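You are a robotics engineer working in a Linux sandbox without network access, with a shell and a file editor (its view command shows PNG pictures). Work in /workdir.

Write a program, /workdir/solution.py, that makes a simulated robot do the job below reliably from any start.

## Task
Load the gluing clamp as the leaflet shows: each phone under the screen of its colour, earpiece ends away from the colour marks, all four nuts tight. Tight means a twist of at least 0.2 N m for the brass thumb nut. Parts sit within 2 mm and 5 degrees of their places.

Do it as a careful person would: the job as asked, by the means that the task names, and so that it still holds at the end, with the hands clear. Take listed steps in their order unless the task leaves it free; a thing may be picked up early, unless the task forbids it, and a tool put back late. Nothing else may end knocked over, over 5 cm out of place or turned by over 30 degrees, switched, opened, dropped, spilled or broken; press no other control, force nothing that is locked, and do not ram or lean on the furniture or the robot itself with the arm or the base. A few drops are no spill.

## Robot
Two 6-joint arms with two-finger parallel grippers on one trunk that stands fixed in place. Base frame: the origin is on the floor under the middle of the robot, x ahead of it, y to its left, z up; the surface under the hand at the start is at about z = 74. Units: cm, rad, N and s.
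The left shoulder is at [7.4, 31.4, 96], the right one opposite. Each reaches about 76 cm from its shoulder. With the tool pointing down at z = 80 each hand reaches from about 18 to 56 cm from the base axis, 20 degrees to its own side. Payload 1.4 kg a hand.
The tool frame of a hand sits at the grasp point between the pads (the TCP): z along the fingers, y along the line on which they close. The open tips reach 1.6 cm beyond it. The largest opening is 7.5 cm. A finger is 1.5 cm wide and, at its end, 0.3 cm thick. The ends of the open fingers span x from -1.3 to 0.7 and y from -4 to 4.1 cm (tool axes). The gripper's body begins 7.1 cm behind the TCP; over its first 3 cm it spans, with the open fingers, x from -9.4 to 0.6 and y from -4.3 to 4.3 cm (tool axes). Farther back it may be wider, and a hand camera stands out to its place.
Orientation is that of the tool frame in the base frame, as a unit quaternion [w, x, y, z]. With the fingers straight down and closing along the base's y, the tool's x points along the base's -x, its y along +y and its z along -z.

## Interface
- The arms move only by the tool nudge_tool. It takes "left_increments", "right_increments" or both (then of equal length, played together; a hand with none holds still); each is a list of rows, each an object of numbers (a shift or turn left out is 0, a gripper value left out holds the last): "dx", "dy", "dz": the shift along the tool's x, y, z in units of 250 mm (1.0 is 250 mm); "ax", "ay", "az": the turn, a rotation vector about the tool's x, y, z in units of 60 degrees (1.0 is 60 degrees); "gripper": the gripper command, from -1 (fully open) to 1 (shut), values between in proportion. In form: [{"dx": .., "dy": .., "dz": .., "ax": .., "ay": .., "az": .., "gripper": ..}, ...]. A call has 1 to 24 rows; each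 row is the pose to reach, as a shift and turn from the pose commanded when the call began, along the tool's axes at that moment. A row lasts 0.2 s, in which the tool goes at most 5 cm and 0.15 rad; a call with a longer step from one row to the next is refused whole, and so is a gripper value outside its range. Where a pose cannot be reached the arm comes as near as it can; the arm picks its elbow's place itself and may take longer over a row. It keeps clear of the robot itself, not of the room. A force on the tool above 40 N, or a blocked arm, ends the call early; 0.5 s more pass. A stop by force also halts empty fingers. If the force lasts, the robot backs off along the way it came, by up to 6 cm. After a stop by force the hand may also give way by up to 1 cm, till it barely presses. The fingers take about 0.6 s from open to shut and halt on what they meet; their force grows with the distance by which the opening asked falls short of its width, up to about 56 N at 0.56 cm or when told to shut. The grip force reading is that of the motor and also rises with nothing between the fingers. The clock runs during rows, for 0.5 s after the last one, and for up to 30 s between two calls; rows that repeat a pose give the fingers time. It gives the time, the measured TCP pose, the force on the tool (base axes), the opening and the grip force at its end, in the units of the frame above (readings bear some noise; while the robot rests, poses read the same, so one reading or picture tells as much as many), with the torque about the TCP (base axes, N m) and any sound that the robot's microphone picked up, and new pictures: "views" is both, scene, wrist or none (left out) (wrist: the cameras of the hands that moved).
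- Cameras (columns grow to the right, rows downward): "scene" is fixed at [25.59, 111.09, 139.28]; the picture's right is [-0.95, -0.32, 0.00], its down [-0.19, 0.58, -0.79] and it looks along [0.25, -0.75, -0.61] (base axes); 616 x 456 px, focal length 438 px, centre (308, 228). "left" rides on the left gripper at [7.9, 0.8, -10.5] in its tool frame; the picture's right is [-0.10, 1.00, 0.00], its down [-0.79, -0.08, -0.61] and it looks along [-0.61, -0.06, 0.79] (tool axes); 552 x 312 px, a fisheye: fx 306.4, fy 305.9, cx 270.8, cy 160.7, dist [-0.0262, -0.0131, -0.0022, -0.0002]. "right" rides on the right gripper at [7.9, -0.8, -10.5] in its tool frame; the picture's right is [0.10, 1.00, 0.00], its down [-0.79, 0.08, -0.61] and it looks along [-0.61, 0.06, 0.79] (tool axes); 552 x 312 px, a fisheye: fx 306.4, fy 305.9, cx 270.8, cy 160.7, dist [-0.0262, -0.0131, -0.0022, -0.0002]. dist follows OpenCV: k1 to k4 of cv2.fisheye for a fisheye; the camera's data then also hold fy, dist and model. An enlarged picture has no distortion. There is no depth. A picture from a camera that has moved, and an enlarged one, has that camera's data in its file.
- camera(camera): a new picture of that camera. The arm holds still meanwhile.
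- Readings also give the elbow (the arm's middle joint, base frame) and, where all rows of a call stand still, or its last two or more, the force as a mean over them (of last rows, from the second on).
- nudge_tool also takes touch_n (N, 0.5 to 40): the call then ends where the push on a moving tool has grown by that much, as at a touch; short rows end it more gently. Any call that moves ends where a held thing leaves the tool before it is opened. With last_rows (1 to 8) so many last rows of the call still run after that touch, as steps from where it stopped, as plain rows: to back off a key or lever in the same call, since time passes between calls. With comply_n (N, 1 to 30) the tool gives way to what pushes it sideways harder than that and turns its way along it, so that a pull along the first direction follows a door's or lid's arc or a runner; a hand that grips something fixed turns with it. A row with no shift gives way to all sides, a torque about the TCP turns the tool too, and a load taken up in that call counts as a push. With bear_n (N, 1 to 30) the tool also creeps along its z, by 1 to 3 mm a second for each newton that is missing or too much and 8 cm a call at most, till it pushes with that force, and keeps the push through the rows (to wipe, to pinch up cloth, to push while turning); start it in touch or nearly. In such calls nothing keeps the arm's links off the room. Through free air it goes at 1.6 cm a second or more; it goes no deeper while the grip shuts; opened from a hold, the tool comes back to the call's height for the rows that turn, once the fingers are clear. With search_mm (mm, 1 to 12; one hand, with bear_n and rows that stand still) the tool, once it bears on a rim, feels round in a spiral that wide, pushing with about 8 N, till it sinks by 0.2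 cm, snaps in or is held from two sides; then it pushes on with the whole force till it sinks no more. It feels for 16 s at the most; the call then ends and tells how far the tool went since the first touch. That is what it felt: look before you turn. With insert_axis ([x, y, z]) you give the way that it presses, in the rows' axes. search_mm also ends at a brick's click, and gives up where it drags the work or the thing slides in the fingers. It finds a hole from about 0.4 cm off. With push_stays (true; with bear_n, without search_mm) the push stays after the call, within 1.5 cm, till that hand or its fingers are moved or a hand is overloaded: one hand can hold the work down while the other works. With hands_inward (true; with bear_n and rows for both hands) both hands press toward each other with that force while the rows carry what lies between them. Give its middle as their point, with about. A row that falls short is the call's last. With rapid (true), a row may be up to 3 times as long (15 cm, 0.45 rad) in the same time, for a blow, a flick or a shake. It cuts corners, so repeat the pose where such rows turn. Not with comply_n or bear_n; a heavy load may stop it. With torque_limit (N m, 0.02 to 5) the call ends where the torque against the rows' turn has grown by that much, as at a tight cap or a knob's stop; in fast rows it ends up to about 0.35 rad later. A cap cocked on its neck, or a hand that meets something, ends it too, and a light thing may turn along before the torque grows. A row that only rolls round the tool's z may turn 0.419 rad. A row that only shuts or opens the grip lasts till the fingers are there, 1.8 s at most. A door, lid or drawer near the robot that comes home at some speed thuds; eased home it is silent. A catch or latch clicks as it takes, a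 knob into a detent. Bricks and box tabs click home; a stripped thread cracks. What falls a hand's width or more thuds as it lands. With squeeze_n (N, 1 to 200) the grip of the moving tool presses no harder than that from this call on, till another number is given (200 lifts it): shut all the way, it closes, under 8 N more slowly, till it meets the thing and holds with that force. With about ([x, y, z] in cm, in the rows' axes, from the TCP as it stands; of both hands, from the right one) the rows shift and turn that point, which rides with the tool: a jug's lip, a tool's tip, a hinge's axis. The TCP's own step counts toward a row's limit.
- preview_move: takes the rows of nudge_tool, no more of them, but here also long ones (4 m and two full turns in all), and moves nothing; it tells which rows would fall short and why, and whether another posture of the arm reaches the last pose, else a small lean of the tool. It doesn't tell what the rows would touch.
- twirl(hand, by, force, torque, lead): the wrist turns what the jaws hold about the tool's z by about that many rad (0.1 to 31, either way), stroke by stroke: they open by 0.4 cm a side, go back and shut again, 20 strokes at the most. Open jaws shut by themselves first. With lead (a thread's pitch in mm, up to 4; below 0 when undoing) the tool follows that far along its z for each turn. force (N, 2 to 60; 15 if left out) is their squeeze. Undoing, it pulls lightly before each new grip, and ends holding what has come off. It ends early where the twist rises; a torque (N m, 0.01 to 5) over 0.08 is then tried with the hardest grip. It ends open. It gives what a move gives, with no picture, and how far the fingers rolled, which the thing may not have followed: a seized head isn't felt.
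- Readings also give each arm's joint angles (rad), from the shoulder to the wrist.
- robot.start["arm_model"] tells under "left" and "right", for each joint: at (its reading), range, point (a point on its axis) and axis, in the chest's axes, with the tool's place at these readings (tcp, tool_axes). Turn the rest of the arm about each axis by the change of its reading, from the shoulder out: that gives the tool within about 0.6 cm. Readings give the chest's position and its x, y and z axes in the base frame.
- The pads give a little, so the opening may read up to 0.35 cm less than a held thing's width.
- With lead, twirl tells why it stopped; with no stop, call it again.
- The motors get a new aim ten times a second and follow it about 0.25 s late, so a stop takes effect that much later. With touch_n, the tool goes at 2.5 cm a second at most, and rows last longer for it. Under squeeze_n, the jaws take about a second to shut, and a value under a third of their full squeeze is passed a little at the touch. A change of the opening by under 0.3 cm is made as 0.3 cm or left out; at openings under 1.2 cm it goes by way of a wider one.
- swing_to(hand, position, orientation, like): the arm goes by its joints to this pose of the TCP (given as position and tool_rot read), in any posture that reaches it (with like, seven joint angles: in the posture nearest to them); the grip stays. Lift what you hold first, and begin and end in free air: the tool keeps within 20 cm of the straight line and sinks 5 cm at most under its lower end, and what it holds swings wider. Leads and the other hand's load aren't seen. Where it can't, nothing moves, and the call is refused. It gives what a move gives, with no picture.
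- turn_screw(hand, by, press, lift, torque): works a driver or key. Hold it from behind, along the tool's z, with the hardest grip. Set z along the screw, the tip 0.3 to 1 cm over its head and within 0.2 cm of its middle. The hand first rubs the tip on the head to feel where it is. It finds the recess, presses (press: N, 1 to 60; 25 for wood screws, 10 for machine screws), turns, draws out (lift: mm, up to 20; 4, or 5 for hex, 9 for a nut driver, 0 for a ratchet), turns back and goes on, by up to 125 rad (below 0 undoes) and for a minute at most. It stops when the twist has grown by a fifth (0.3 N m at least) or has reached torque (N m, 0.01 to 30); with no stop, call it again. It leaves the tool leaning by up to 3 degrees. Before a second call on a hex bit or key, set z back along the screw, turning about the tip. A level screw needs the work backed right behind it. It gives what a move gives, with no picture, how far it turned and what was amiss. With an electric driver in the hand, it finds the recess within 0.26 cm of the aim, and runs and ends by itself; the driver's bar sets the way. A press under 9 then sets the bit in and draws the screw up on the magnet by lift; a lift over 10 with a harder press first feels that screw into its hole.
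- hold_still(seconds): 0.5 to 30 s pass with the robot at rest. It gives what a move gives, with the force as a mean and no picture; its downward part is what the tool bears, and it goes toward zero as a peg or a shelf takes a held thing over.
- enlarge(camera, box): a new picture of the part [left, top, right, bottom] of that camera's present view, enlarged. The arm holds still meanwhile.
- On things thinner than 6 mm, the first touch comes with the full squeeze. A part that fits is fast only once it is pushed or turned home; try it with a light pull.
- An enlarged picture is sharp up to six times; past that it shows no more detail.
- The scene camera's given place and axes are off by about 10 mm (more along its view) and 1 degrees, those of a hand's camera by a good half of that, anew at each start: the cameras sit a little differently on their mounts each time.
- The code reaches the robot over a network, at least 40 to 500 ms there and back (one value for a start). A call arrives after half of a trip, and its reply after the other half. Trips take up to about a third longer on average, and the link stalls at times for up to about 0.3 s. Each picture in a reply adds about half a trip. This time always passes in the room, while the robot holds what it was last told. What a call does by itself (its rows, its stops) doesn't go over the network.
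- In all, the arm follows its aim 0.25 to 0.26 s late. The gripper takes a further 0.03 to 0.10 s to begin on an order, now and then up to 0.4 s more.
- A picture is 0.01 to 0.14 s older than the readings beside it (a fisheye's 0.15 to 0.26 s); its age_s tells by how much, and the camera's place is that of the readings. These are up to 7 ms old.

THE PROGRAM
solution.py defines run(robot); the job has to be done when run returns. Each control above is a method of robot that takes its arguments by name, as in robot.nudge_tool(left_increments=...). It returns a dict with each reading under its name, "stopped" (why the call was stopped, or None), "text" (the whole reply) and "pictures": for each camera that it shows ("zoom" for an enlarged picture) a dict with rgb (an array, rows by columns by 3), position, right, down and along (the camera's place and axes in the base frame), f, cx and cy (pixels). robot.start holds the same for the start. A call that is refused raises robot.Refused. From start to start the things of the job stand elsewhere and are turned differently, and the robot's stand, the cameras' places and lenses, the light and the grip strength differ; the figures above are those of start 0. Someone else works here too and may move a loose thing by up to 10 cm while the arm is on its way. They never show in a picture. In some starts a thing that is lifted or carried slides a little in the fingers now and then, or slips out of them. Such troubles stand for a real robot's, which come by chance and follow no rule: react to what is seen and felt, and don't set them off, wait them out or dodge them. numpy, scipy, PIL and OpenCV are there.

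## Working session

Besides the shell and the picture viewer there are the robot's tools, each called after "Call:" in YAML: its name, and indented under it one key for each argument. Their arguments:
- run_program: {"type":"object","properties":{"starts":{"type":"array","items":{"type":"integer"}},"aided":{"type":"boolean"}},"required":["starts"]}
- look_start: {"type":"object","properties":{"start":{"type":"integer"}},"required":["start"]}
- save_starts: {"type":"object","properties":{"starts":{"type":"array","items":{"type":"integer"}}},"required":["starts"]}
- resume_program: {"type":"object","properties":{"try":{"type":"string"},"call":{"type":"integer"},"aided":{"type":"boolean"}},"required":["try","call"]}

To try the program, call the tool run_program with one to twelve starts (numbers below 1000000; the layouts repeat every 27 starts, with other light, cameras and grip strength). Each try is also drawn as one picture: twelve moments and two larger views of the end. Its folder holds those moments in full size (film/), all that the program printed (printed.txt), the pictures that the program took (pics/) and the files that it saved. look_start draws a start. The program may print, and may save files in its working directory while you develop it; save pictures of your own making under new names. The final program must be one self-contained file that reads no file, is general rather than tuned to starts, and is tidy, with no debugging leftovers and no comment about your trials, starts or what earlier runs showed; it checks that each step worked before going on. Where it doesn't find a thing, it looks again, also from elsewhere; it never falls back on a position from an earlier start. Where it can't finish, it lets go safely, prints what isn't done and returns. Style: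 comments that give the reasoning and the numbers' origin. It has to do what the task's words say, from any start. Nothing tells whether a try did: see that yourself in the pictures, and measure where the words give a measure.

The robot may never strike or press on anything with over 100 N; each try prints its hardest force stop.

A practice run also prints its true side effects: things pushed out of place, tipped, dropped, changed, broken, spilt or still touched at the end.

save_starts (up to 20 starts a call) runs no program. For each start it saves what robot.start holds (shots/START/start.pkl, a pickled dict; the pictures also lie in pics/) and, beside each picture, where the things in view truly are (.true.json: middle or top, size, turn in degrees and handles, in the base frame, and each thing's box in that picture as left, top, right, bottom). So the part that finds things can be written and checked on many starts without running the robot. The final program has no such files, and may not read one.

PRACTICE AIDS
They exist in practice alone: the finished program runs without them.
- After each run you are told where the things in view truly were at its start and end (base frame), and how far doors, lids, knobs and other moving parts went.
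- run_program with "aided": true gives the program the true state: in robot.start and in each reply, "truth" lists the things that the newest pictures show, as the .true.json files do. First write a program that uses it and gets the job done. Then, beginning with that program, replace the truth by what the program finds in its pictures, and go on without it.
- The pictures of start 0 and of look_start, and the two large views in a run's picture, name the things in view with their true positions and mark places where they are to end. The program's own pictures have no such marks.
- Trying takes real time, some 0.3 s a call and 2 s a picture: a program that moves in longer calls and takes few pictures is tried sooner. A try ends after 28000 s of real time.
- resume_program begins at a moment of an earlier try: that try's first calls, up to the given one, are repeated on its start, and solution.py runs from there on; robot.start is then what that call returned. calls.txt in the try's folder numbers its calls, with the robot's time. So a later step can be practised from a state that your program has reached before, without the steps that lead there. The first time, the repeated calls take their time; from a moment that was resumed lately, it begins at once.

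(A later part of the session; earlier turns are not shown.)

```bash
cd /workdir && ls && wc -l src/* && cat src/50_arm.py
```

```text
__pycache__
dev
pics
runs
shots
solution.py
src
src_bak_024
src_bak_027
src_bak_028
src_bak_029
start0
tmp
tools
   158 src/10_geom.py
   224 src/20_shapes.py
   248 src/30_vision.py
    60 src/40_kin.py
   350 src/50_arm.py
   387 src/60_bench.py
   414 src/70_hands.py
   175 src/80_nuts.py
   316 src/90_job.py
  2332 total


class Trouble(Exception):
    """A step did not work out."""


class Short(Trouble):
    """The arm did not quite get to a row's pose."""


def tool_axes(yaw, tilt=0.0, lean=0.0):
    """Fingers down, the camera looking along `yaw`; `tilt` swings the tips that way, `lean` to its left."""
    return turn(z=yaw) @ turn(y=-tilt) @ turn(x=lean) @ turn(y=np.pi)


class Arm:
    """Commands an arm in joint space, since its friction and its errors are those of the joints."""

    # Measured friction, in degrees of command: a joint rests within BAND of BIAS, trails by that much
    # as it slides, and begins to move under a pulse of one row of KICK. All are corrected in use.
    BIAS = np.array([0, -0.2, -0.5, 0, 0, 0]) * DEG
    BAND = np.array([0.4, 1.55, 1.1, 0.7, 0.7, 0.8]) * DEG
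    KICK = np.array([1.2, 3.2, 1.6, 1.2, 1.25, 1.3]) * DEG
    # The joints' turns in a hop: they raise the tool by 2.5 cm, and cancel each other sideways.
    HOP = np.array([1.2, -2.0, -2.0, 2.6, 2.6, 2.4]) * DEG
    SHOULDER = np.eye(6)[1]
    STIFFNESS = np.repeat((8000, 600), 3)  # N cm a rad, from the forces read as the command leads a blocked arm

    def __init__(self, robot, side):
        self.robot, self.side, self.chain = robot, side, Chain(robot.start, side)
        self.bias, self.band, self.kick = self.BIAS, self.BAND, np.array([self.KICK] * 2)
        self.errors, self.aim, self.mat = np.zeros(15), None, None
        self.take(robot.start)
        # The mount as the robot takes it to be, and as measured against the fingers.
        self.mount = self.given_mount = inv(self.T) @ camera_pose(robot.start['pictures'][side])

    def take(self, reply):
        """The readings of the angles are good to 0.0006 rad; those of the position, to 0.01 cm, refine them."""
        self.reply, self.opening = reply, reply[self.side + '_opening']
        q, (w, x, y, z) = self.chain.angles(reply[self.side + '_joint angles']), reply[self.side + '_tool_rot']
        read = pose(reply[self.side + '_position'], Rotation.from_quat((x, y, z, w)).as_matrix())
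        weights = np.repeat((0.0006 / 0.01, 1), 3)
        J, miss = self.chain.jacobian(q) * weights[:, None], gap(self.chain.forward(q), read) * weights
        self.q = q + np.linalg.solve(J.T @ J + np.eye(6), J.T @ miss)

    # The readings' errors: an offset at each joint, sag at the three pitch joints that grows with
    # the hand's distance from them, and a small turn and shift of the hand.
    def bend(self, q, errors):
        out = self.chain.pivots(q).imag
        return errors[:6] + np.r_[0, errors[6:9] * (out[3] - out[:3]) / 30, 0, 0]

    def true(self, q, errors=None):
        errors = self.errors if errors is None else errors
        return self.chain.forward(q + self.bend(q, errors)) @ pose(errors[12:], rot(errors[9:12]))

    def solve(self, T):
        q = self.chain.inverse(T @ inv(pose(self.errors[12:], rot(self.errors[9:12]))))
        return q - self.bend(q - self.errors[:6], self.errors)

    @property
    def T(self):
        return self.true(self.q)

    def slack(self, q, bend=0.3):
        """How far the joints are from their ends, less room to command past the friction, in rad.

        The elbow keeps a bend; 0.3 rad of it costs only 0.6 cm of reach.
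        """
        straight = -np.angle(self.chain.links[1] / self.chain.links[0])
        return min((q - self.chain.low).min() - 0.04, (self.chain.high - q).min() - 0.04, q[2] - straight - bend)

    def headroom(self, T, opening=7.5):
        """How far the hand is from where the robot's own body stops it or blocks its view.

        As preview_move shows, five balls on the hand keep off the trunk's beam and the arm's column.
        """
        read = self.chain.forward(self.solve(T))
        fingers = [(x, side * (opening / 2 + y), z, radius) for side in (-1, 1)
                   for x, y, z, radius in ((-7.5, 0.45, -5.4, 3.8), (-1, 0.95, -3.2, 3.3))]
        balls = np.array([(8.2, 0, -11.7, 3.6)] + fingers)
        centres, tip = apply(read, balls[:, :3]), apply(read, TIP)
        beam = norm(np.maximum(np.abs(centres) - (14.8, 42, 83.9), 0))
        column = norm((centres - self.chain.base)[:, :2]) - 7
        # Where the line of sight to the fingertips passes the beam's top.
        x, y, _ = tip + (centres[0] - tip) * ramp(85, tip[2], max(centres[0, 2], tip[2] + 0.1))
        return min((np.minimum(beam, column) - balls[:, 3]).min() - 0.6, max(x - 18.5, abs(y) - 46))

    def reaches(self, T, bend=0.3):
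        return self.slack(self.solve(T), bend) > 0 and self.headroom(T) > 0

    def within_reach(self, T, bend=0.3):
        """The pose, shifted toward the arm's base or away from it as far as it has to be."""
        inward = unit((self.chain.base - T[:3, 3]) * (1, 1, 0))
        shifted = (shift(*d * inward) @ T for d in sorted(np.arange(-10, 30, 0.5), key=abs))
        return next((near for near in shifted if self.reaches(near, bend)), T)

    def polar(self, azimuth, radius, z, yaw=0, tilt=0):
        """A pose about the arm's base; angles are in degrees, toward the robot's middle."""
        inward = -np.sign(self.chain.base[1]) * DEG
        return (pose(self.chain.base) @ turn(z=inward * azimuth) @ shift(radius, 0, z)
                @ tool_axes(inward * yaw, tilt * DEG))

    def bearing(self, point):
        x, y = (point - self.chain.base)[:2]
        return np.arctan2(y, x)

    def view(self, point, distance, yaw, tilt=0.0):
        """A pose that shows the point in the free part of the picture, 0.2 rad above the fingertips."""
        return pose(point) @ tool_axes(yaw, tilt) @ pose(-apply(self.mount, distance * unit(np.array([0, -0.2, 1]))))

    def sync(self):
        """Rows count from the commanded pose, which is unknown after a stop; this sets it anew."""
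        T = self.chain.forward(self.q)
        self.aim, (x, y, z, w) = self.q, Rotation.from_matrix(T[:3, :3]).as_quat()
        with suppress(self.robot.Refused):
            self.take(self.robot.swing_to(hand=self.side, position=T[:3, 3].tolist(), orientation=[w, x, y, z]))

    def row(self, aim):
        step = inv(self.chain.forward(self.aim)) @ self.chain.forward(aim)
        values = np.r_[step[:3, 3] / 25, rotvec(step[:3, :3]) / (60 * DEG)].tolist()
        return dict(zip(('dx', 'dy', 'dz', 'ax', 'ay', 'az'), values))

    def play(self, aims, opening=None, **options):
        """One row for each set of joint angles, or more where a step would be too long."""
        if self.aim is None:
            self.sync()
        steps = [self.aim]
        for aim in np.clip(aims, self.chain.low + 0.005, self.chain.high - 0.005):
            d = gap(self.chain.forward(steps[-1]), self.chain.forward(aim))
            steps += list(np.linspace(steps[-1], aim, int(max(norm(d[:3]) / 4.5, norm(d[3:]) / 0.14)) + 2)[1:])
        jaws = {} if opening is None else {'gripper': float(np.clip(1 - opening / 3.75, -1, 1))}
        for first in range(1, len(steps), 24):
            part = steps[first:first + 24]
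            rows = [{**self.row(aim), **jaws} for aim in part]
            try:
                self.take(self.robot.nudge_tool(**{self.side + '_increments': rows}, **options))
            except self.robot.Refused as refusal:
                self.aim = None
                raise Trouble(f'the {self.side} arm refused a move: {refusal}')
            fault = self.reply['stopped'] or [text for key, text in self.reply.items() if 'out of reach' in key]
            self.aim = None if fault else part[-1]
            if fault:
                raise (Trouble if self.reply['stopped'] else Short)(f'the {self.side} arm stopped: {fault}')

    def path(self, a, b, speed):
        """Rows from a to b: the TCP goes straight, eased at both ends, and turns as the joints would."""
        A, B = self.true(a), self.true(b)
        swing = np.abs(b - a)
        n = int(1.5 * max(norm(B[:3, 3] - A[:3, 3]) / speed, norm(swing[[0, 4, 5]]) / 0.14,
                          abs((b - a)[1:4].sum()) / 0.14)) + 2
        rows = []
        for t in (1 - np.cos(np.pi * np.arange(1, n) / n)) / 2:
            T = self.true(a + t * (b - a))
            q = self.solve(pose(A[:3, 3] + t * (B - A)[:3, 3], T[:3, :3]))
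            rows.append(q if self.slack(q) > -0.1 else a + t * (b - a))
        return rows + [b]

    def friction(self, q):
        """The shoulder's grows with its load, and so with the reach; BAND holds at 42 cm."""
        radius = norm((self.chain.forward(q)[:3, 3] - self.chain.base)[:2])
        return self.band * (1, max(radius, 30) / 42, 1, 1, 1, 1)

    def learn(self, miss, sense, gain):
        """Corrects by what turns in these senses fell short. Loads change often, the friction hardly."""
        miss = gain * np.abs(sense) * miss.clip(-0.8 * DEG, 0.8 * DEG)
        self.bias = np.clip(self.bias + miss, self.BIAS - DEG, self.BIAS + DEG)
        self.band = np.clip(self.band + 0.25 * sense * miss, 0.6 * self.BAND, 1.6 * self.BAND)

    @property
    def rest(self):
        """The command under which no joint creeps, and the arm neither presses nor springs when a load goes."""
        return self.q + self.bias

    def lead(self, rows):
        """Adds the friction to each joint in the sense in which it last turned; also gives the last senses."""
        aims, mark, sense = [], self.q, np.zeros(6)
        for q in rows:
            turned = np.abs(q - mark) > 0.1 * DEG
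            sense, mark = np.where(turned, np.sign(q - mark), sense), np.where(turned, q, mark)
            aims.append(q + self.bias + sense * self.friction(q))
        return aims, sense

    def strain(self, q, force):
        """How far the command has to lead the joints for the fingertips to exert the force."""
        lever = self.chain.axes(q) @ TIP
        return self.chain.jacobian(q).T @ np.r_[force, np.cross(lever, force)] / self.STIFFNESS

    def joints_for(self, goal):
        q = self.solve(goal)
        if self.slack(q) < -0.12:
            raise Trouble(f'the {self.side} arm does not reach {goal[:3, 3].round(1)}')
        return q

    def rows_through(self, goals, speed):
        rows = [self.q]
        for goal in goals:
            rows += self.path(rows[-1], self.joints_for(goal), speed)
        return rows[1:]

    def follow(self, rows, **options):
        """Runs through the joint angles and comes to rest."""
        track = np.array([self.q, *rows])
        aims, sense = self.lead(rows)
        self.play(aims + aims[-1:] * 2, **options)
        # Only a joint that ends on a long turn in one sense shows how it trails.
        self.learn(track[-1] - self.q, sense * (sense * (track[-1] - track[-4:][0]) > 2 * DEG), 0.25)

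    def go(self, *goals, speed=4.0, **options):
        """Moves through the poses at up to `speed` cm a row."""
        rows = self.rows_through(goals, speed)
        try:
            self.follow(rows, **options)
        except Short:
            # A row on the way that fell short of the robot's own body does no harm if the goal is reached.
            self.follow(self.rows_through(goals[-1:], speed), **options)
        note('go', self.side, rows[-1], 'miss', (self.q - rows[-1]) / DEG, gap(goals[-1], self.T)[:3])  # dev

    def hop(self, q):
        """Rises, first by the shoulder alone so as to drag nothing, and comes down onto the joint angles.

        Every joint ends on a turn in a known sense, which repeats to about 0.07 cm.
        """
        away, friction = np.sign(self.HOP), self.friction(q)
        # Near the robot's own body, the top of the hop may be cut short.
        with suppress(Short):
            self.play([self.rest - self.SHOULDER * (friction + 2 * DEG)] * 2
                      + [q + self.bias - away * friction + share * (self.HOP + 2 * away * friction)
                         for share in (1, 1, 1, 0.83, 0.67, 0.5, 0.33, 0.17, 0, 0, 0)])
        self.learn(q - self.q, -away, 0.5)
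        note('hop', (self.q - q) / DEG, gap(self.true(q), self.T)[:3], self.bias / DEG, self.band / DEG)  # dev

    def pulse(self, turns):
        """Turns joints by less than their friction: a pulse moves one by about half its excess."""
        before, sense = self.q, np.sign(turns)
        which = (sense > 0).astype(int), range(6)
        self.play([self.rest + sense * self.kick[which] + turns / 0.55, self.rest, self.rest])
        short = sense * (turns - (self.q - before))
        stuck = sense * (self.q - before) < 0.04 * DEG
        self.kick[which] += np.where(stuck & (sense != 0), 0.12 * DEG, np.clip(0.6 * short, -0.15 * DEG, 0.1 * DEG))
        self.kick = self.kick.clip(0.6 * self.KICK, 1.5 * self.KICK)
        note('pulse', turns / DEG, (self.q - before) / DEG)  # dev

    def turns_to(self, held, goal):
        """Turns of the shoulder and the wrist that give a frame on the tool the goal's place and heading."""
        T, joints, turns = self.T @ held, [1, 3, 4, 5], np.zeros(6)
        J = np.array([gap(T, self.true(self.q + d) @ held) for d in 1e-4 * np.eye(6)[joints]]).T / 1e-4
        turns[joints] = np.linalg.solve(J[[0, 1, 2, 5]], gap(T, goal)[[0, 1, 2, 5]])
        return turns

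    def line_up(self, held, goal, height, within):
        """Sets the arm so that the shoulder alone will lower a frame on the tool onto the goal.

        Hops bring it near, and pulses of the wrist `within` so many cm. Tells whether it had to move.
        """
        over, hops, moves = self.joints_for(goal @ inv(held)) - self.shoulder_turn(height), 0, 0
        while moves < 8:
            turns = self.turns_to(held, goal)
            askew = norm(gap(goal, self.true(self.q + turns) @ held)[3:]) > 0.025 or abs(turns[3:]).max() > 2 * DEG
            # The levers, in cm, by which the wrist's joints move the ends of a part.
            turns *= np.abs(turns) * (0, 0, 0, 30, 24, 12) > within
            if hops < 3 and (askew or not -0.45 < (self.T @ held - goal)[2, 3] - height < 0.7):
                hops += 1
                self.hop(over)
            elif turns.any():
                self.pulse(turns.clip(-3 * DEG, 3 * DEG))
            else:
                break
            moves += 1
        return moves > 0

    def shoulder_turn(self, depth):
        return self.SHOULDER * 0.01 * depth / (self.T - self.true(self.q + 0.01 * self.SHOULDER))[2, 3]

    def lower(self, depth):
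        """Sinks by the shoulder alone, a little past the depth: the soft arm then presses with 1 to 3 N."""
        # From rest, the shoulder needs 0.8 degrees more than its friction to set off.
        push = self.SHOULDER * (np.maximum(self.shoulder_turn(depth) + 0.3 * DEG, 0.9 * DEG) + self.friction(self.q))
        before = self.T  # dev
        self.play(self.rest + np.outer((0.5, 0.7, 0.85, 1, 1, 1), push))
        note('lower', depth, push[1] / DEG, gap(before, self.T), self.reply[self.side + '_ft_force'])  # dev

    def lower_further(self, depth):
        """While its command still leads, the shoulder follows in steps as small as 0.3 degrees."""
        self.play([self.aim + self.shoulder_turn(depth)] * 2)

    def wiggle(self, size):
        """Works the tool that many cm to and fro in a star, under the standing push, so that a hole finds its stud.

        The swivel and the wrist's pitch do it, on levers of about 48 and 22 cm: they have little friction.
        """
        middle, joints, aims = self.aim, np.eye(6)[[0, 3]], []
        for way, share in (((1, 0), 1), ((0, 1), 1), ((1, 1), 0.8), ((1, -1), 0.8), ((1, 1), 0.2)):
            swing = way * (self.band[[0, 3]] + share * size / np.array([48, 22])) @ joints
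            aims += [middle + swing] * 2 + [middle - swing] * 2
        before = self.T  # dev
        # At full stretch a swing may fall short.
        with suppress(Short):
            self.play(aims + [middle] * 2)
        note('wiggle', size, gap(before, self.T) * [1, 1, 1, 57, 57, 57])  # dev

    def drag(self, way):
        """Pulls a heavy thing along. The arm is soft, so each joint is commanded ahead by all that it has lagged."""
        start, lead, length = self.T, np.zeros(6), norm(way)
        for _ in range(30):
            done = (self.T - start)[:3, 3] @ unit(way)
            if done > length - 0.25 or np.abs(lead).max() > 0.45:
                break
            q = self.solve(shift(*unit(way) * min(done + 0.8, length)) @ start)
            with suppress(Short):
                self.play([q + self.bias + lead] * 3)
            lead += 0.9 * (q - self.q)
            note('drag', done, lead / DEG, gap(start, self.T) * [1, 1, 1, 57, 57, 57], self.reply[self.side + '_ft_force'])  # dev
        with suppress(Short):
            self.play([self.rest + share * lead for share in (0.6, 0.3, 0, 0)])

    def relax(self):
        self.play([self.rest])

    def grip(self, opening, squeeze=200):
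        # An arm that is held back by what it grips counts as falling short.
        with suppress(Short):
            self.play([self.rest if self.aim is None else self.aim], opening, squeeze_n=squeeze)

    def look(self, box=None):
        if box is None:
            reply, name = self.robot.camera(camera=self.side), self.side
        else:
            reply, name = self.robot.enlarge(camera=self.side, box=[int(v) for v in box]), 'zoom'
        picture = Picture(reply['pictures'][name])
        picture.arm, picture.q, picture.opening = self, self.q, self.opening
        picture.n = LOG and LOG.n  # dev
        return self.locate(picture)

    def settle_in(self, pictures):
        """Takes the white balance from the mat, and the camera's place from the fingers in its view."""
        self.mat, fingers = mat_colour(pictures), make_fingers(self.opening)
        for picture in pictures:
            picture.T, picture.hand = self.given_mount, []
        found = max((fit(pictures, fingers, shift(x, y), 0.4, (0.5, 0.5, 0.008, 0.008))
                     for x, y in grid(-0.9, 0.9, -0.9, 0.9, 0.45)), key=lambda s: s.share)
        note('fingers', self.side, found.share, gap(np.eye(4), found.T))  # dev
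        if found.share > 0.5:
            self.mount = inv(found.T) @ self.given_mount

    def locate(self, picture):
        """Gives a picture its camera's pose by the errors as now known."""
        T = self.true(picture.q)
        picture.T, picture.mat = T @ self.mount, self.mat
        picture.hand = [(body, T) for body in finger_bodies(picture.opening)]
        return picture
```

```bash
cd /workdir && cat src/60_bench.py
```

```text
# ---------------------------------------------------------------- the bench

# Spreads of a guess, as `fit` takes them.
LOOSE = (2.0, 2.0, 0.08, 0.1)  # at an unknown height
LYING = (1.0, 0.3, 0.03, 0.1)  # on the mat, or where it was last seen
LEVEL = (0.5, 0.01, 0.002, 0.05)  # flat on a known support
VIEW_BEND = 0.45  # with less of a bend at the elbow, the readings of the hand's pitch are off by degrees


class Thing:
    def __init__(self, shape, T):
        self.shape, self.T = shape, T
        self.seat = None  # its pose in the bed's frame, once it is in place
        self.held = None  # its pose in the tool frame, while a hand has it
        self.followed = False  # whether it has had a look of its own
        self.doubts = 0  # how often it has been checked and found out of place
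        self.turned = 0.0  # how far it has been screwed on, in rad

    def covers(self, points, margin=0.0):
        return (np.abs(apply(inv(self.T), points)[..., :2]) < self.shape.half + margin).all(-1)

    def overlaps(self, other):
        return self.covers(other.T[:3, 3], 0.5) or other.covers(self.T[:3, 3], 0.5)


class LoadedBed:
    """The bed and the parts in place on it, to be fitted as one shape."""

    half, patches = BED.half, BED.patches

    def __init__(self, things):
        self.parts = [(t.shape, t.seat) for t in things if t.seat is not None]
        self.outlined = [(BED, np.eye(4))]
        # The bed's own edges are the most exact, but the platens and the bars leave too few of them in view.
        if sum(shape is PLATEN for shape, _ in self.parts) == COUNT[PLATEN]:
            self.outlined += [(shape, seat) for shape, seat in self.parts if shape in (PLATEN, BAR)]

    def edge_points(self, eye, step, blur):
        found = []
        for shape, T in self.outlined:
            points, along, out, tint = shape.edge_points(apply(inv(T), eye), step, blur)
            points, keep = apply(T, points), np.ones(len(points), bool)
            for other, seat in self.parts:
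                if seat is not T:
                    back = inv(seat)
                    keep[keep] = ~other.solids[0].hides(apply(back, eye), apply(back, points[keep]), 0.06, 0.99)
            found.append((points[keep], along[keep] @ T[:3, :3].T, out[keep] @ T[:3, :3].T, tint[keep]))
        return map(np.concatenate, zip(*found))


class Obstacles:
    """What a hand could run into: things, and points on them and on whatever else stands about."""

    def __init__(self, things, others, level):
        self.things, self.level = things, level
        self.points = np.vstack([apply(t.T, t.shape.skin) for t in things] + others)

    def room(self, T, opening):
        """The least distance of the hand from them, but for those that the fingertips may stand on."""
        near, tips = self.points[norm(self.points[:, :2] - T[:2, 3]) < 20], apply(T, fingertips(opening))
        points, above = apply(inv(T), near), near[:, 2] > apply(T, TIP)[2] + 0.3
        fingers = min(body.clearance(points[above]).min(initial=9) for body in finger_bodies(opening))
        # A fingertip is thin enough to pass between the points of a face.
        if fingers < 0.75 and any((t.covers(tips, -0.15) & (apply(inv(t.T), tips)[:, 2] < -0.45)).any()
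                                  for t in self.things):
            return -1
        return min(fingers, CAMERA_BODY.clearance(points).min(initial=9),
                   apply(T, CAMERA_BODY.vertices)[:, 2].min() - self.level - 0.4)


def like(shape, T, other):
    """Of the poses in which a shape looks the same as at T, the one with the nearest heading to the other."""
    angle = heading(inv(T) @ other)
    return T @ turn(z=angle - wrap(angle, shape.period) if shape.period else angle)


def from_afar(shape):
    """A shape with the symmetry that this one seems to have: a screen's ends are much alike."""
    return PLATEN if shape.kind == 'screen' else shape


class Bench:
    """Knows where the things are, in one world frame to which both arms are calibrated."""

    # Views over each arm's half of the table, as `Arm.polar` takes them, and others for a second look.
    SWEEP = [(-40, 24, 94, 25, -8), (-40, 39, 93, 20, 0), (0, 38, 92, -15, 0),
             (0, 22, 94, 0, -8), (40, 27, 94, -25, -8), (35, 40, 92, -25, 0)]
    SECOND_SWEEP = [(-55, 34, 95, 0, 0), (-45, 44, 90, 10, 10), (-25, 45, 90, 0, 10), (-20, 30, 92, -40, -5),
                    (-15, 26, 90, 70, 0), (20, 30, 92, 45, -5), (20, 45, 90, 0, 10), (50, 42, 92, 10, 0)]

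    def __init__(self, robot):
        self.robot = robot
        self.left, self.right = self.arms = Arm(robot, 'left'), Arm(robot, 'right')
        self.level = 74.0  # the table's height as the task gives it; the calibration refines it
        self.bed, self.things = None, []
        self.anchor = None  # the bed's pose as the last good view of it had it, made level
        self.stands = []  # those that the screens have been taken off
        self.random = np.random.default_rng(0)

    def park(self, arm):
        rest = arm.polar(-40, 26, self.level + 21)
        if norm(arm.T[:3, 3] - rest[:3, 3]) > 5:
            arm.go(*self.route(arm, rest))

    def travel(self, arm, goal, **options):
        """Takes an empty hand to the goal over everything; the other arm makes way first."""
        self.park(self.arms[arm is self.left])
        arm.go(*self.route(arm, goal), **options)

    def route(self, arm, goal):
        """A nut on a stud's tip reaches 8.3 cm over the table, and the fingertips 1.8 below the TCP."""
        ends, z = (arm.T, goal), self.level + 11.5
        if norm((goal - arm.T)[:2, 3]) < 2 and norm(gap(*ends)[3:]) < 0.15:
            return [goal]
        return [arm.within_reach(shift(z=z - T[2, 3]) @ T) for T in ends if T[2, 3] < z - 1] + [goal]

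    def tour(self, arm, goals):
        pictures = []
        for goal in goals:
            try:
                self.travel(arm, arm.within_reach(goal, VIEW_BEND), opening=7.5)
                pictures.append(arm.look())
            except Trouble as trouble:
                print('A view is left out:', trouble)
        return pictures

    def circle_round(self, arm, point):
        """Views that turn each joint differently, so that their errors can be told apart."""
        return self.tour(arm, [arm.view(point, distance, arm.bearing(point) + yaw * DEG, tilt * DEG)
                               for distance, yaw, tilt in ((23, -55, 0), (27, -20, 25), (21, 0, 0), (23, 55, 0))])

    def detect(self, picture, shapes, fallen=False, trust=LYING):
        """The things of these shapes that the picture shows; of two in one place the likelier counts."""
        x, y, _ = picture.ground((270, 110), self.level)
        found, trust = [], LOOSE if fallen else trust
        for shape in shapes:
            for height in self.level + shape.top + np.array((-0.5, 1.3, 3.2) if fallen else (0,)):
                for T in picture.candidates(shape, shift(x, y, height), 28, COUNT.get(shape, 1) + 2):
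                    seen = picture.sight(shape, T, 0.6, trust)
                    if seen.colour > 0.6:
                        seen = self.other_ways(picture, shape, seen, trust, leaning=fallen)
                    if seen.merit > 0.76 and seen.share > 0.55 and seen.cover > 0.55 and seen.count > 20:
                        found.append((Thing(shape, seen.T), seen))
        kept = []
        for thing, seen in sorted(found, key=lambda f: -f[1].merit):
            if thing.shape is BED or not any(other.shape is not BED and thing.overlaps(other) for other, _ in kept):
                kept.append((thing, seen))
        return kept

    @staticmethod
    def other_ways(picture, shape, seen, trust, others=(), leaning=False):
        """The templates tell neither a screen's ends apart, nor how a thing leans."""
        if shape.kind == 'screen' and picture.right_way_round(shape, seen.T, others) < -0.15:
            seen = picture.sight(shape, seen.T @ turn(z=np.pi), 0.4, trust, others)
        tries = [seen]
        if shape is NUT and seen.share < 0.93:
            middle = seen.T[:3, 3] - (0, 0, 0.3)
            tries += [picture.sight(NUT, pose(middle, rot((*axis, 0))), 0.5, (1.0, 0.3, 0.3, 0.05), others)
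                      for axis in np.vstack([circle(0.75, 8), [(0, 0)]])]
        elif leaning and seen.share < 0.8:
            tries += [picture.sight(shape, seen.T @ turn(*axis), 0.6, (1.0, 1.0, 0.2, 0.1), others)
                      for axis in circle(0.25, 4)]
        return max(tries, key=lambda s: s.share - 0.05 * slope(s.T))

    def calibrate(self, sightings):
        """Finds the arms' errors under which all views agree on where each landmark lies flat."""
        shapes = list(dict.fromkeys(shape for _, shape, _ in sightings))
        first = {shape: seen.T for _, shape, seen in sorted(sightings, key=lambda s: s[2].merit)}
        # What the error model leaves over is about 0.1 cm and 0.003 rad.
        floor = np.diag([0.1] * 3 + [0.003] * 3) ** 2
        terms = [(self.arms.index(p.arm), p.q, shapes.index(shape),
                  inv(p.arm.true(p.q)) @ like(from_afar(shape), seen.T, first[shape]),
                  np.linalg.inv(np.linalg.cholesky(4 * seen.spread + floor))) for p, shape, seen in sightings]
        spreads = np.tile([0.04] * 6 + [0.012] * 3 + [0.008] * 3 + [0.25] * 3, 2)

        def misses(x):
            errors, places = x[:30].reshape(2, 15), x[31:].reshape(-1, 3)
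            marks = [flat(u, v, x[30] + shape.top, yaw) for shape, (u, v, yaw) in zip(shapes, places)]
            out = np.array([W @ gap(marks[k], self.arms[i].true(q, errors[i]) @ T) for i, q, k, T, W in terms])
            # A landmark that was mistaken or moved must not pull the rest.
            out /= (1 + (out ** 2).sum(1, keepdims=True) / 12) ** 0.4
            return np.r_[out.ravel(), x[:30] / spreads, (x[30] - 74.0) / 0.3]
        start = np.r_[self.left.errors, self.right.errors, self.level,
                      np.ravel([(*first[shape][:2, 3], heading(first[shape])) for shape in shapes])]
        x = least_squares(misses, start, x_scale='jac', max_nfev=30, ftol=1e-4).x
        self.left.errors, self.right.errors, self.level = x[:15], x[15:30], x[30]
        note('calibrated', x[30], '\n', x[:12] / DEG, x[12:15], '\n', x[15:27] / DEG, x[27:30], '\n', norm(misses(x)[:-31].reshape(-1, 6)))  # dev
        return {shape: flat(u, v, x[30] + shape.top, yaw) for shape, (u, v, yaw) in zip(shapes, x[31:].reshape(-1, 3))}

    def landmarks(self, pictures):
        """Sightings of the things that there is only one of."""
        shapes = [BED, *PHONE.values(), *SCREEN.values()]
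        return [(picture, thing.shape, seen) for picture in pictures
                for thing, seen in self.detect(picture.arm.locate(picture), shapes, trust=LOOSE)
                if seen.share > 0.7 and seen.merit > 0.82]

    def survey(self):
        pictures, sightings = [], []
        for arm in (self.right, self.left):
            taken = self.tour(arm, [arm.polar(*view) for view in self.SWEEP])
            arm.settle_in(taken)
            found = self.landmarks(taken)
            if len(found) < 3 or not any(shape is BED for _, shape, _ in sightings + found) and arm is self.left:
                more = self.tour(arm, [arm.polar(*view) for view in self.SECOND_SWEEP])
                taken, found = taken + more, found + self.landmarks(more)
            # The left arm loads the bed, so it is calibrated there; the right one at the screens.
            near = [seen.T[:3, 3] for _, shape, seen in found if shape.kind == ('bed', 'screen')[arm is self.right]]
            more = self.circle_round(arm, np.median(near, axis=0)) if near else []
            pictures, sightings = pictures + taken + more, sightings + found + self.landmarks(more)
        if not any(shape is BED for _, shape, _ in sightings):
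            raise Trouble('the clamp bed was not found')
        self.anchor = self.calibrate(sightings)[BED]
        self.bed = Thing(BED, self.anchor)
        clues = self.clues(pictures, COUNT)
        self.take_stock(clues)
        for arm in (self.left, self.right):
            if self.missing(COUNT):
                clues += self.clues(self.tour(arm, [arm.polar(*view) for view in self.SECOND_SWEEP]), COUNT)
                self.take_stock(clues)

    def missing(self, shapes):
        """The shapes of which too few are known, and those that they could be taken for."""
        kinds = {shape.kind for shape in shapes if sum(t.shape is shape for t in self.things) < COUNT[shape]}
        return [shape for shape in COUNT if shape.kind in kinds]

    def mistaken(self, picture, thing, seen):
        """Whether a known part of much the same size explains the picture in this place as well."""
        return any(picture.sight(t.shape, t.T, 0.4, LYING).merit > seen.merit - 0.03 for t in self.things
                   if t.shape.kind != thing.shape.kind and {t.shape, thing.shape}.isdisjoint((BAR, NUT))
                   and t.overlaps(thing))

    def clues(self, pictures, shapes, fallen=False):
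        """Sightings of loose things. One that has fallen may lie beside the mat, on another or on the bed."""
        found = []
        for picture in pictures:
            for thing, seen in self.detect(picture.arm.locate(picture), shapes, fallen):
                u, v, _ = apply(inv(self.bed.T), thing.T[:3, 3])
                # Behind the bed stands the leaflet, with drawings of all the parts.
                if (u < 12 or abs(v) > 24) and -0.8 < thing.T[2, 3] - self.level - thing.shape.thick < 7.5:
                    found += [(thing, seen)] * (not self.mistaken(picture, thing, seen))
        return found

    def enter(self, clues):
        """Enters what two sightings agree on, in place of what they contradict; returns what was seen once."""
        groups = {}
        for thing, seen in sorted(clues, key=lambda c: np.trace(c[1].spread[:3, :3]) / (c[1].merit - 0.7) ** 2):
            same = [t for t in groups if t.shape is thing.shape and norm((t.T - thing.T)[:3, 3]) < 1.3
                    and (t.shape is NUT or abs(wrap(heading(t.T) - heading(thing.T), np.pi)) < 0.3)]
            groups.setdefault((same + [thing])[0], []).append((seen.merit - 0.7) * seen.cover)
        ranked = sorted(groups, key=lambda t: -sum(groups[t]))
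        stock = [thing for thing in self.things if thing.seat is not None]

        def fits(thing):
            # A thing may lie on another, but not in it, nor on one of its own kind.
            return sum(t.shape is thing.shape for t in stock) < COUNT[thing.shape] and not any(
                thing.overlaps(t) and (t.shape.kind == thing.shape.kind or abs((t.T - thing.T)[2, 3]) < 0.25)
                for t in stock)
        for thing in [t for t in ranked if len(groups[t]) > 1] + self.things:
            if fits(thing):
                stock.append(thing)
        self.things = stock
        note('stock', *['\n  %s %s %.0f t%.0f n%d v%.2f' % (t.shape.name, t.T[:3, 3], heading(t.T) / DEG, slope(t.T) / DEG, len(groups[t]), sum(groups[t])) + ' -' * (t not in stock) for t in ranked])  # dev
        return [thing for thing in ranked if fits(thing) and not thing.followed]

    def take_stock(self, clues, fallen=False):
        """Enters the clues; a missing thing that was seen only once gets a look of its own."""
        for _ in range(5):
            leads = self.enter(clues)
            if not leads:
                break
            leads[0].followed = True
            pictures = self.tour(*self.view_of(leads[0].T[:3, 3], 22, self.random.choice((-25, 25))))
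            clues += self.clues(pictures, self.missing([leads[0].shape]), fallen)

    def nearer(self, point):
        return min(self.arms, key=lambda arm: norm((point - arm.chain.base)[:2]))

    def view_of(self, point, distance, yaw):
        """The nearer arm, and a view of the point from that many degrees off its bearing."""
        arm = self.nearer(point)
        # Tilting the hand brings the camera nearer to a far point, and tilting it back to a near one.
        tilts = np.arange(0, 0.6, 0.1) * np.sign(norm((point - arm.chain.base)[:2]) - 36)
        views = [arm.view(point, distance, arm.bearing(point) + yaw * DEG, tilt) for tilt in tilts]
        views = [lifted(T, max(0, self.level + 10.5 - T[2, 3])) for T in views]
        return arm, [next((T for T in views if arm.reaches(T, VIEW_BEND)), views[-1])]

    def search(self, shapes, near=None):
        """Looks for missing things: round the place where one was last, else over the whole table."""
        if near is None:
            # Each time from other places, since glare may whiten a thing from one side.
            tours = [(arm, [arm.polar(*view + self.random.uniform(-1, 1, 5) * (8, 2, 2, 20, 5))])
                     for sweep in (self.SECOND_SWEEP, self.SWEEP) for arm in self.arms for view in sweep]
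        else:
            tours = [self.view_of(near, *view) for view in ((27, 0), (29, 50), (29, -50), (21, 20))]
        clues = []
        for tour in tours:
            if self.missing(shapes):
                clues += self.clues(self.tour(*tour), self.missing(shapes), True)
                self.take_stock(clues, True)

    def lose(self, thing):
        """Looks for a thing on whatever lies under its last place, and failing that, round about."""
        points = self.obstacles(thing).points
        under = points[thing.covers(points) & (points[:, 2] < thing.T[2, 3]), 2]
        thing.T = flat(*thing.T[:2, 3], under.max(initial=self.level + 0.4) + thing.shape.thick, heading(thing.T))
        thing.seat, near, agreed = None, thing.T[:3, 3], 0
        for yaw, radius in ((-20, 6), (20, 1.0)):
            for picture in self.tour(*self.view_of(thing.T[:3, 3], 21, yaw)):
                before, seen = thing.T, self.spot(picture, thing, radius, LOOSE)
                agreed += bool(seen and norm((thing.T - before)[:3, 3]) < radius
                               and not self.mistaken(picture, thing, seen))
        if agreed < 2:
            self.things = [t for t in self.things if t is not thing]
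            self.search([thing.shape], near)

    def look_at(self, thing):
        """Refreshes a thing's place; it may have been moved by up to 10 cm."""
        if not any(self.spot(picture, thing, 13) for picture in self.tour(*self.view_of(thing.T[:3, 3], 21, 0))):
            self.lose(thing)
            raise Trouble(f'the {thing.shape.name} was not where it had been seen')

    def over(self, thing):
        """The bodies that may hide some of a thing."""
        return [(t.shape.solids[0], t.T) for t in self.things if (t.T - thing.T)[2, 3] > 0.1]

    def spot(self, picture, thing, radius, trust=LYING):
        """Looks for a thing within the radius of its last place; takes and returns the nearest good match."""
        shape, others, found = thing.shape, self.over(thing), []
        rivals = [t for t in self.things if t is not thing and t.shape.kind == shape.kind]
        yaws = heading(thing.T) + np.arange(-3, 4) * 0.6 / norm(shape.half) if radius < 5 and shape.period else None
        guesses = [like(from_afar(shape), T, thing.T)
                   for T in picture.candidates(shape, shift(*thing.T[:3, 3]), radius, 3, others, yaws)]
        for T, reach in [(thing.T, 0.15), (thing.T, 0.5)] + [(T, 0.5) for T in guesses]:
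            if any(t.covers(T[:3, 3]) and (t.T - T)[2, 3] > -0.25 for t in rivals):
                continue
            seen = picture.sight(shape, T, reach, trust, others)
            seen = self.other_ways(picture, shape, seen, trust, others, trust is LOOSE)
            note('  spot?', shape.name, seen.share, seen.colour, seen.cover, seen.count, gap(thing.T, seen.T))  # dev
            good = seen.merit > 0.66 or seen.share > 0.8 and seen.colour > 0.1
            if norm((seen.T - thing.T)[:3, 3]) < 0.7:
                # Glare or a flat view takes a face's colour, so in the expected place the edges count for more.
                good |= seen.share + seen.colour / 2 > 0.9 or seen.share > (0.7 if shape is NUT else 0.8)
            if good and seen.share > 0.55 and seen.cover > 0.35 and seen.count > 30:
                found.append(seen)
        seen = max(found, key=lambda s: s.share + s.colour / 2 - 0.01 * norm((s.T - thing.T)[:2, 3]), default=None)
        if seen:
            seen = picture.polish(shape, seen, trust, others)
            shown(picture, shape, seen)  # dev
            note('  spot', shape.name, seen.share, seen.colour, seen.cover, seen.count, gap(thing.T, like(shape, seen.T, thing.T)))  # dev
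            thing.T = like(shape, seen.T, thing.T)
        return seen

    def spot_bed(self, picture):
        """Refreshes the bed's pose, and with it those of the things in place on it."""
        shape, others = LoadedBed(self.things), [(t.shape.solids[0], t.T) for t in self.things if t.seat is None]
        trust = (0.5, 0.3, 0.015, 0.03)
        seen = picture.polish(shape, picture.sight(shape, self.bed.T, 0.5, trust, others), trust, others)
        if seen.share < 0.7:
            # A run of poor views may have led the pose astray, so the search starts afresh.
            tries = [self.anchor] + [self.anchor @ shift(u, v) for u, v in circle(0.6, 4)]
            tries += picture.candidates(BED, self.anchor, 12, 2, others, np.arange(-12, 13) * 0.03)
            # The hand's pitch is the least sure of the readings.
            tries += [picture.T @ turn(x=by) @ inv(picture.T) @ self.anchor for by in (-0.09, -0.045, 0.045, 0.09)]
            seen = max([seen] + [picture.sight(shape, T, 0.5, (1.0, 0.5, 0.02, 0.05), others) for T in tries],
                       key=lambda s: s.share - 0.5 * slope(s.T) - 0.02 * norm((s.T - self.anchor)[:3, 3]))
        note('  bed', seen.share, seen.count, gap(self.bed.T, seen.T), np.sqrt(np.diag(seen.spread))[:3], gap(self.anchor, seen.T))  # dev
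        shown(picture, BED, seen)  # dev
        if seen.share < 0.5 or seen.count < (35 if seen.share > 0.75 else 50):
            return False
        self.move_bed(seen.T)
        if seen.share > 0.7 and seen.count > 300:
            self.anchor = flat(*seen.T[:2, 3], self.anchor[2, 3], heading(seen.T))
        return True

    def move_bed(self, T):
        self.bed.T = T
        for thing in self.things:
            if thing.seat is not None:
                thing.T = T @ thing.seat

    def obstacles(self, but=None):
        # The robot itself, with the room that preview_move asks for: the trunk's front edge and the arms' columns.
        robot = [np.c_[np.full(84, 14.5), np.arange(-42, 42), np.full(84, 83.0)]]
        robot += [arm.chain.base + prism(circle(7), z, z + 2) for arm in self.arms for z in range(84, 104, 4)]
        return Obstacles([t for t in self.things + self.stands + [self.bed] if t is not but], robot, self.level)
```

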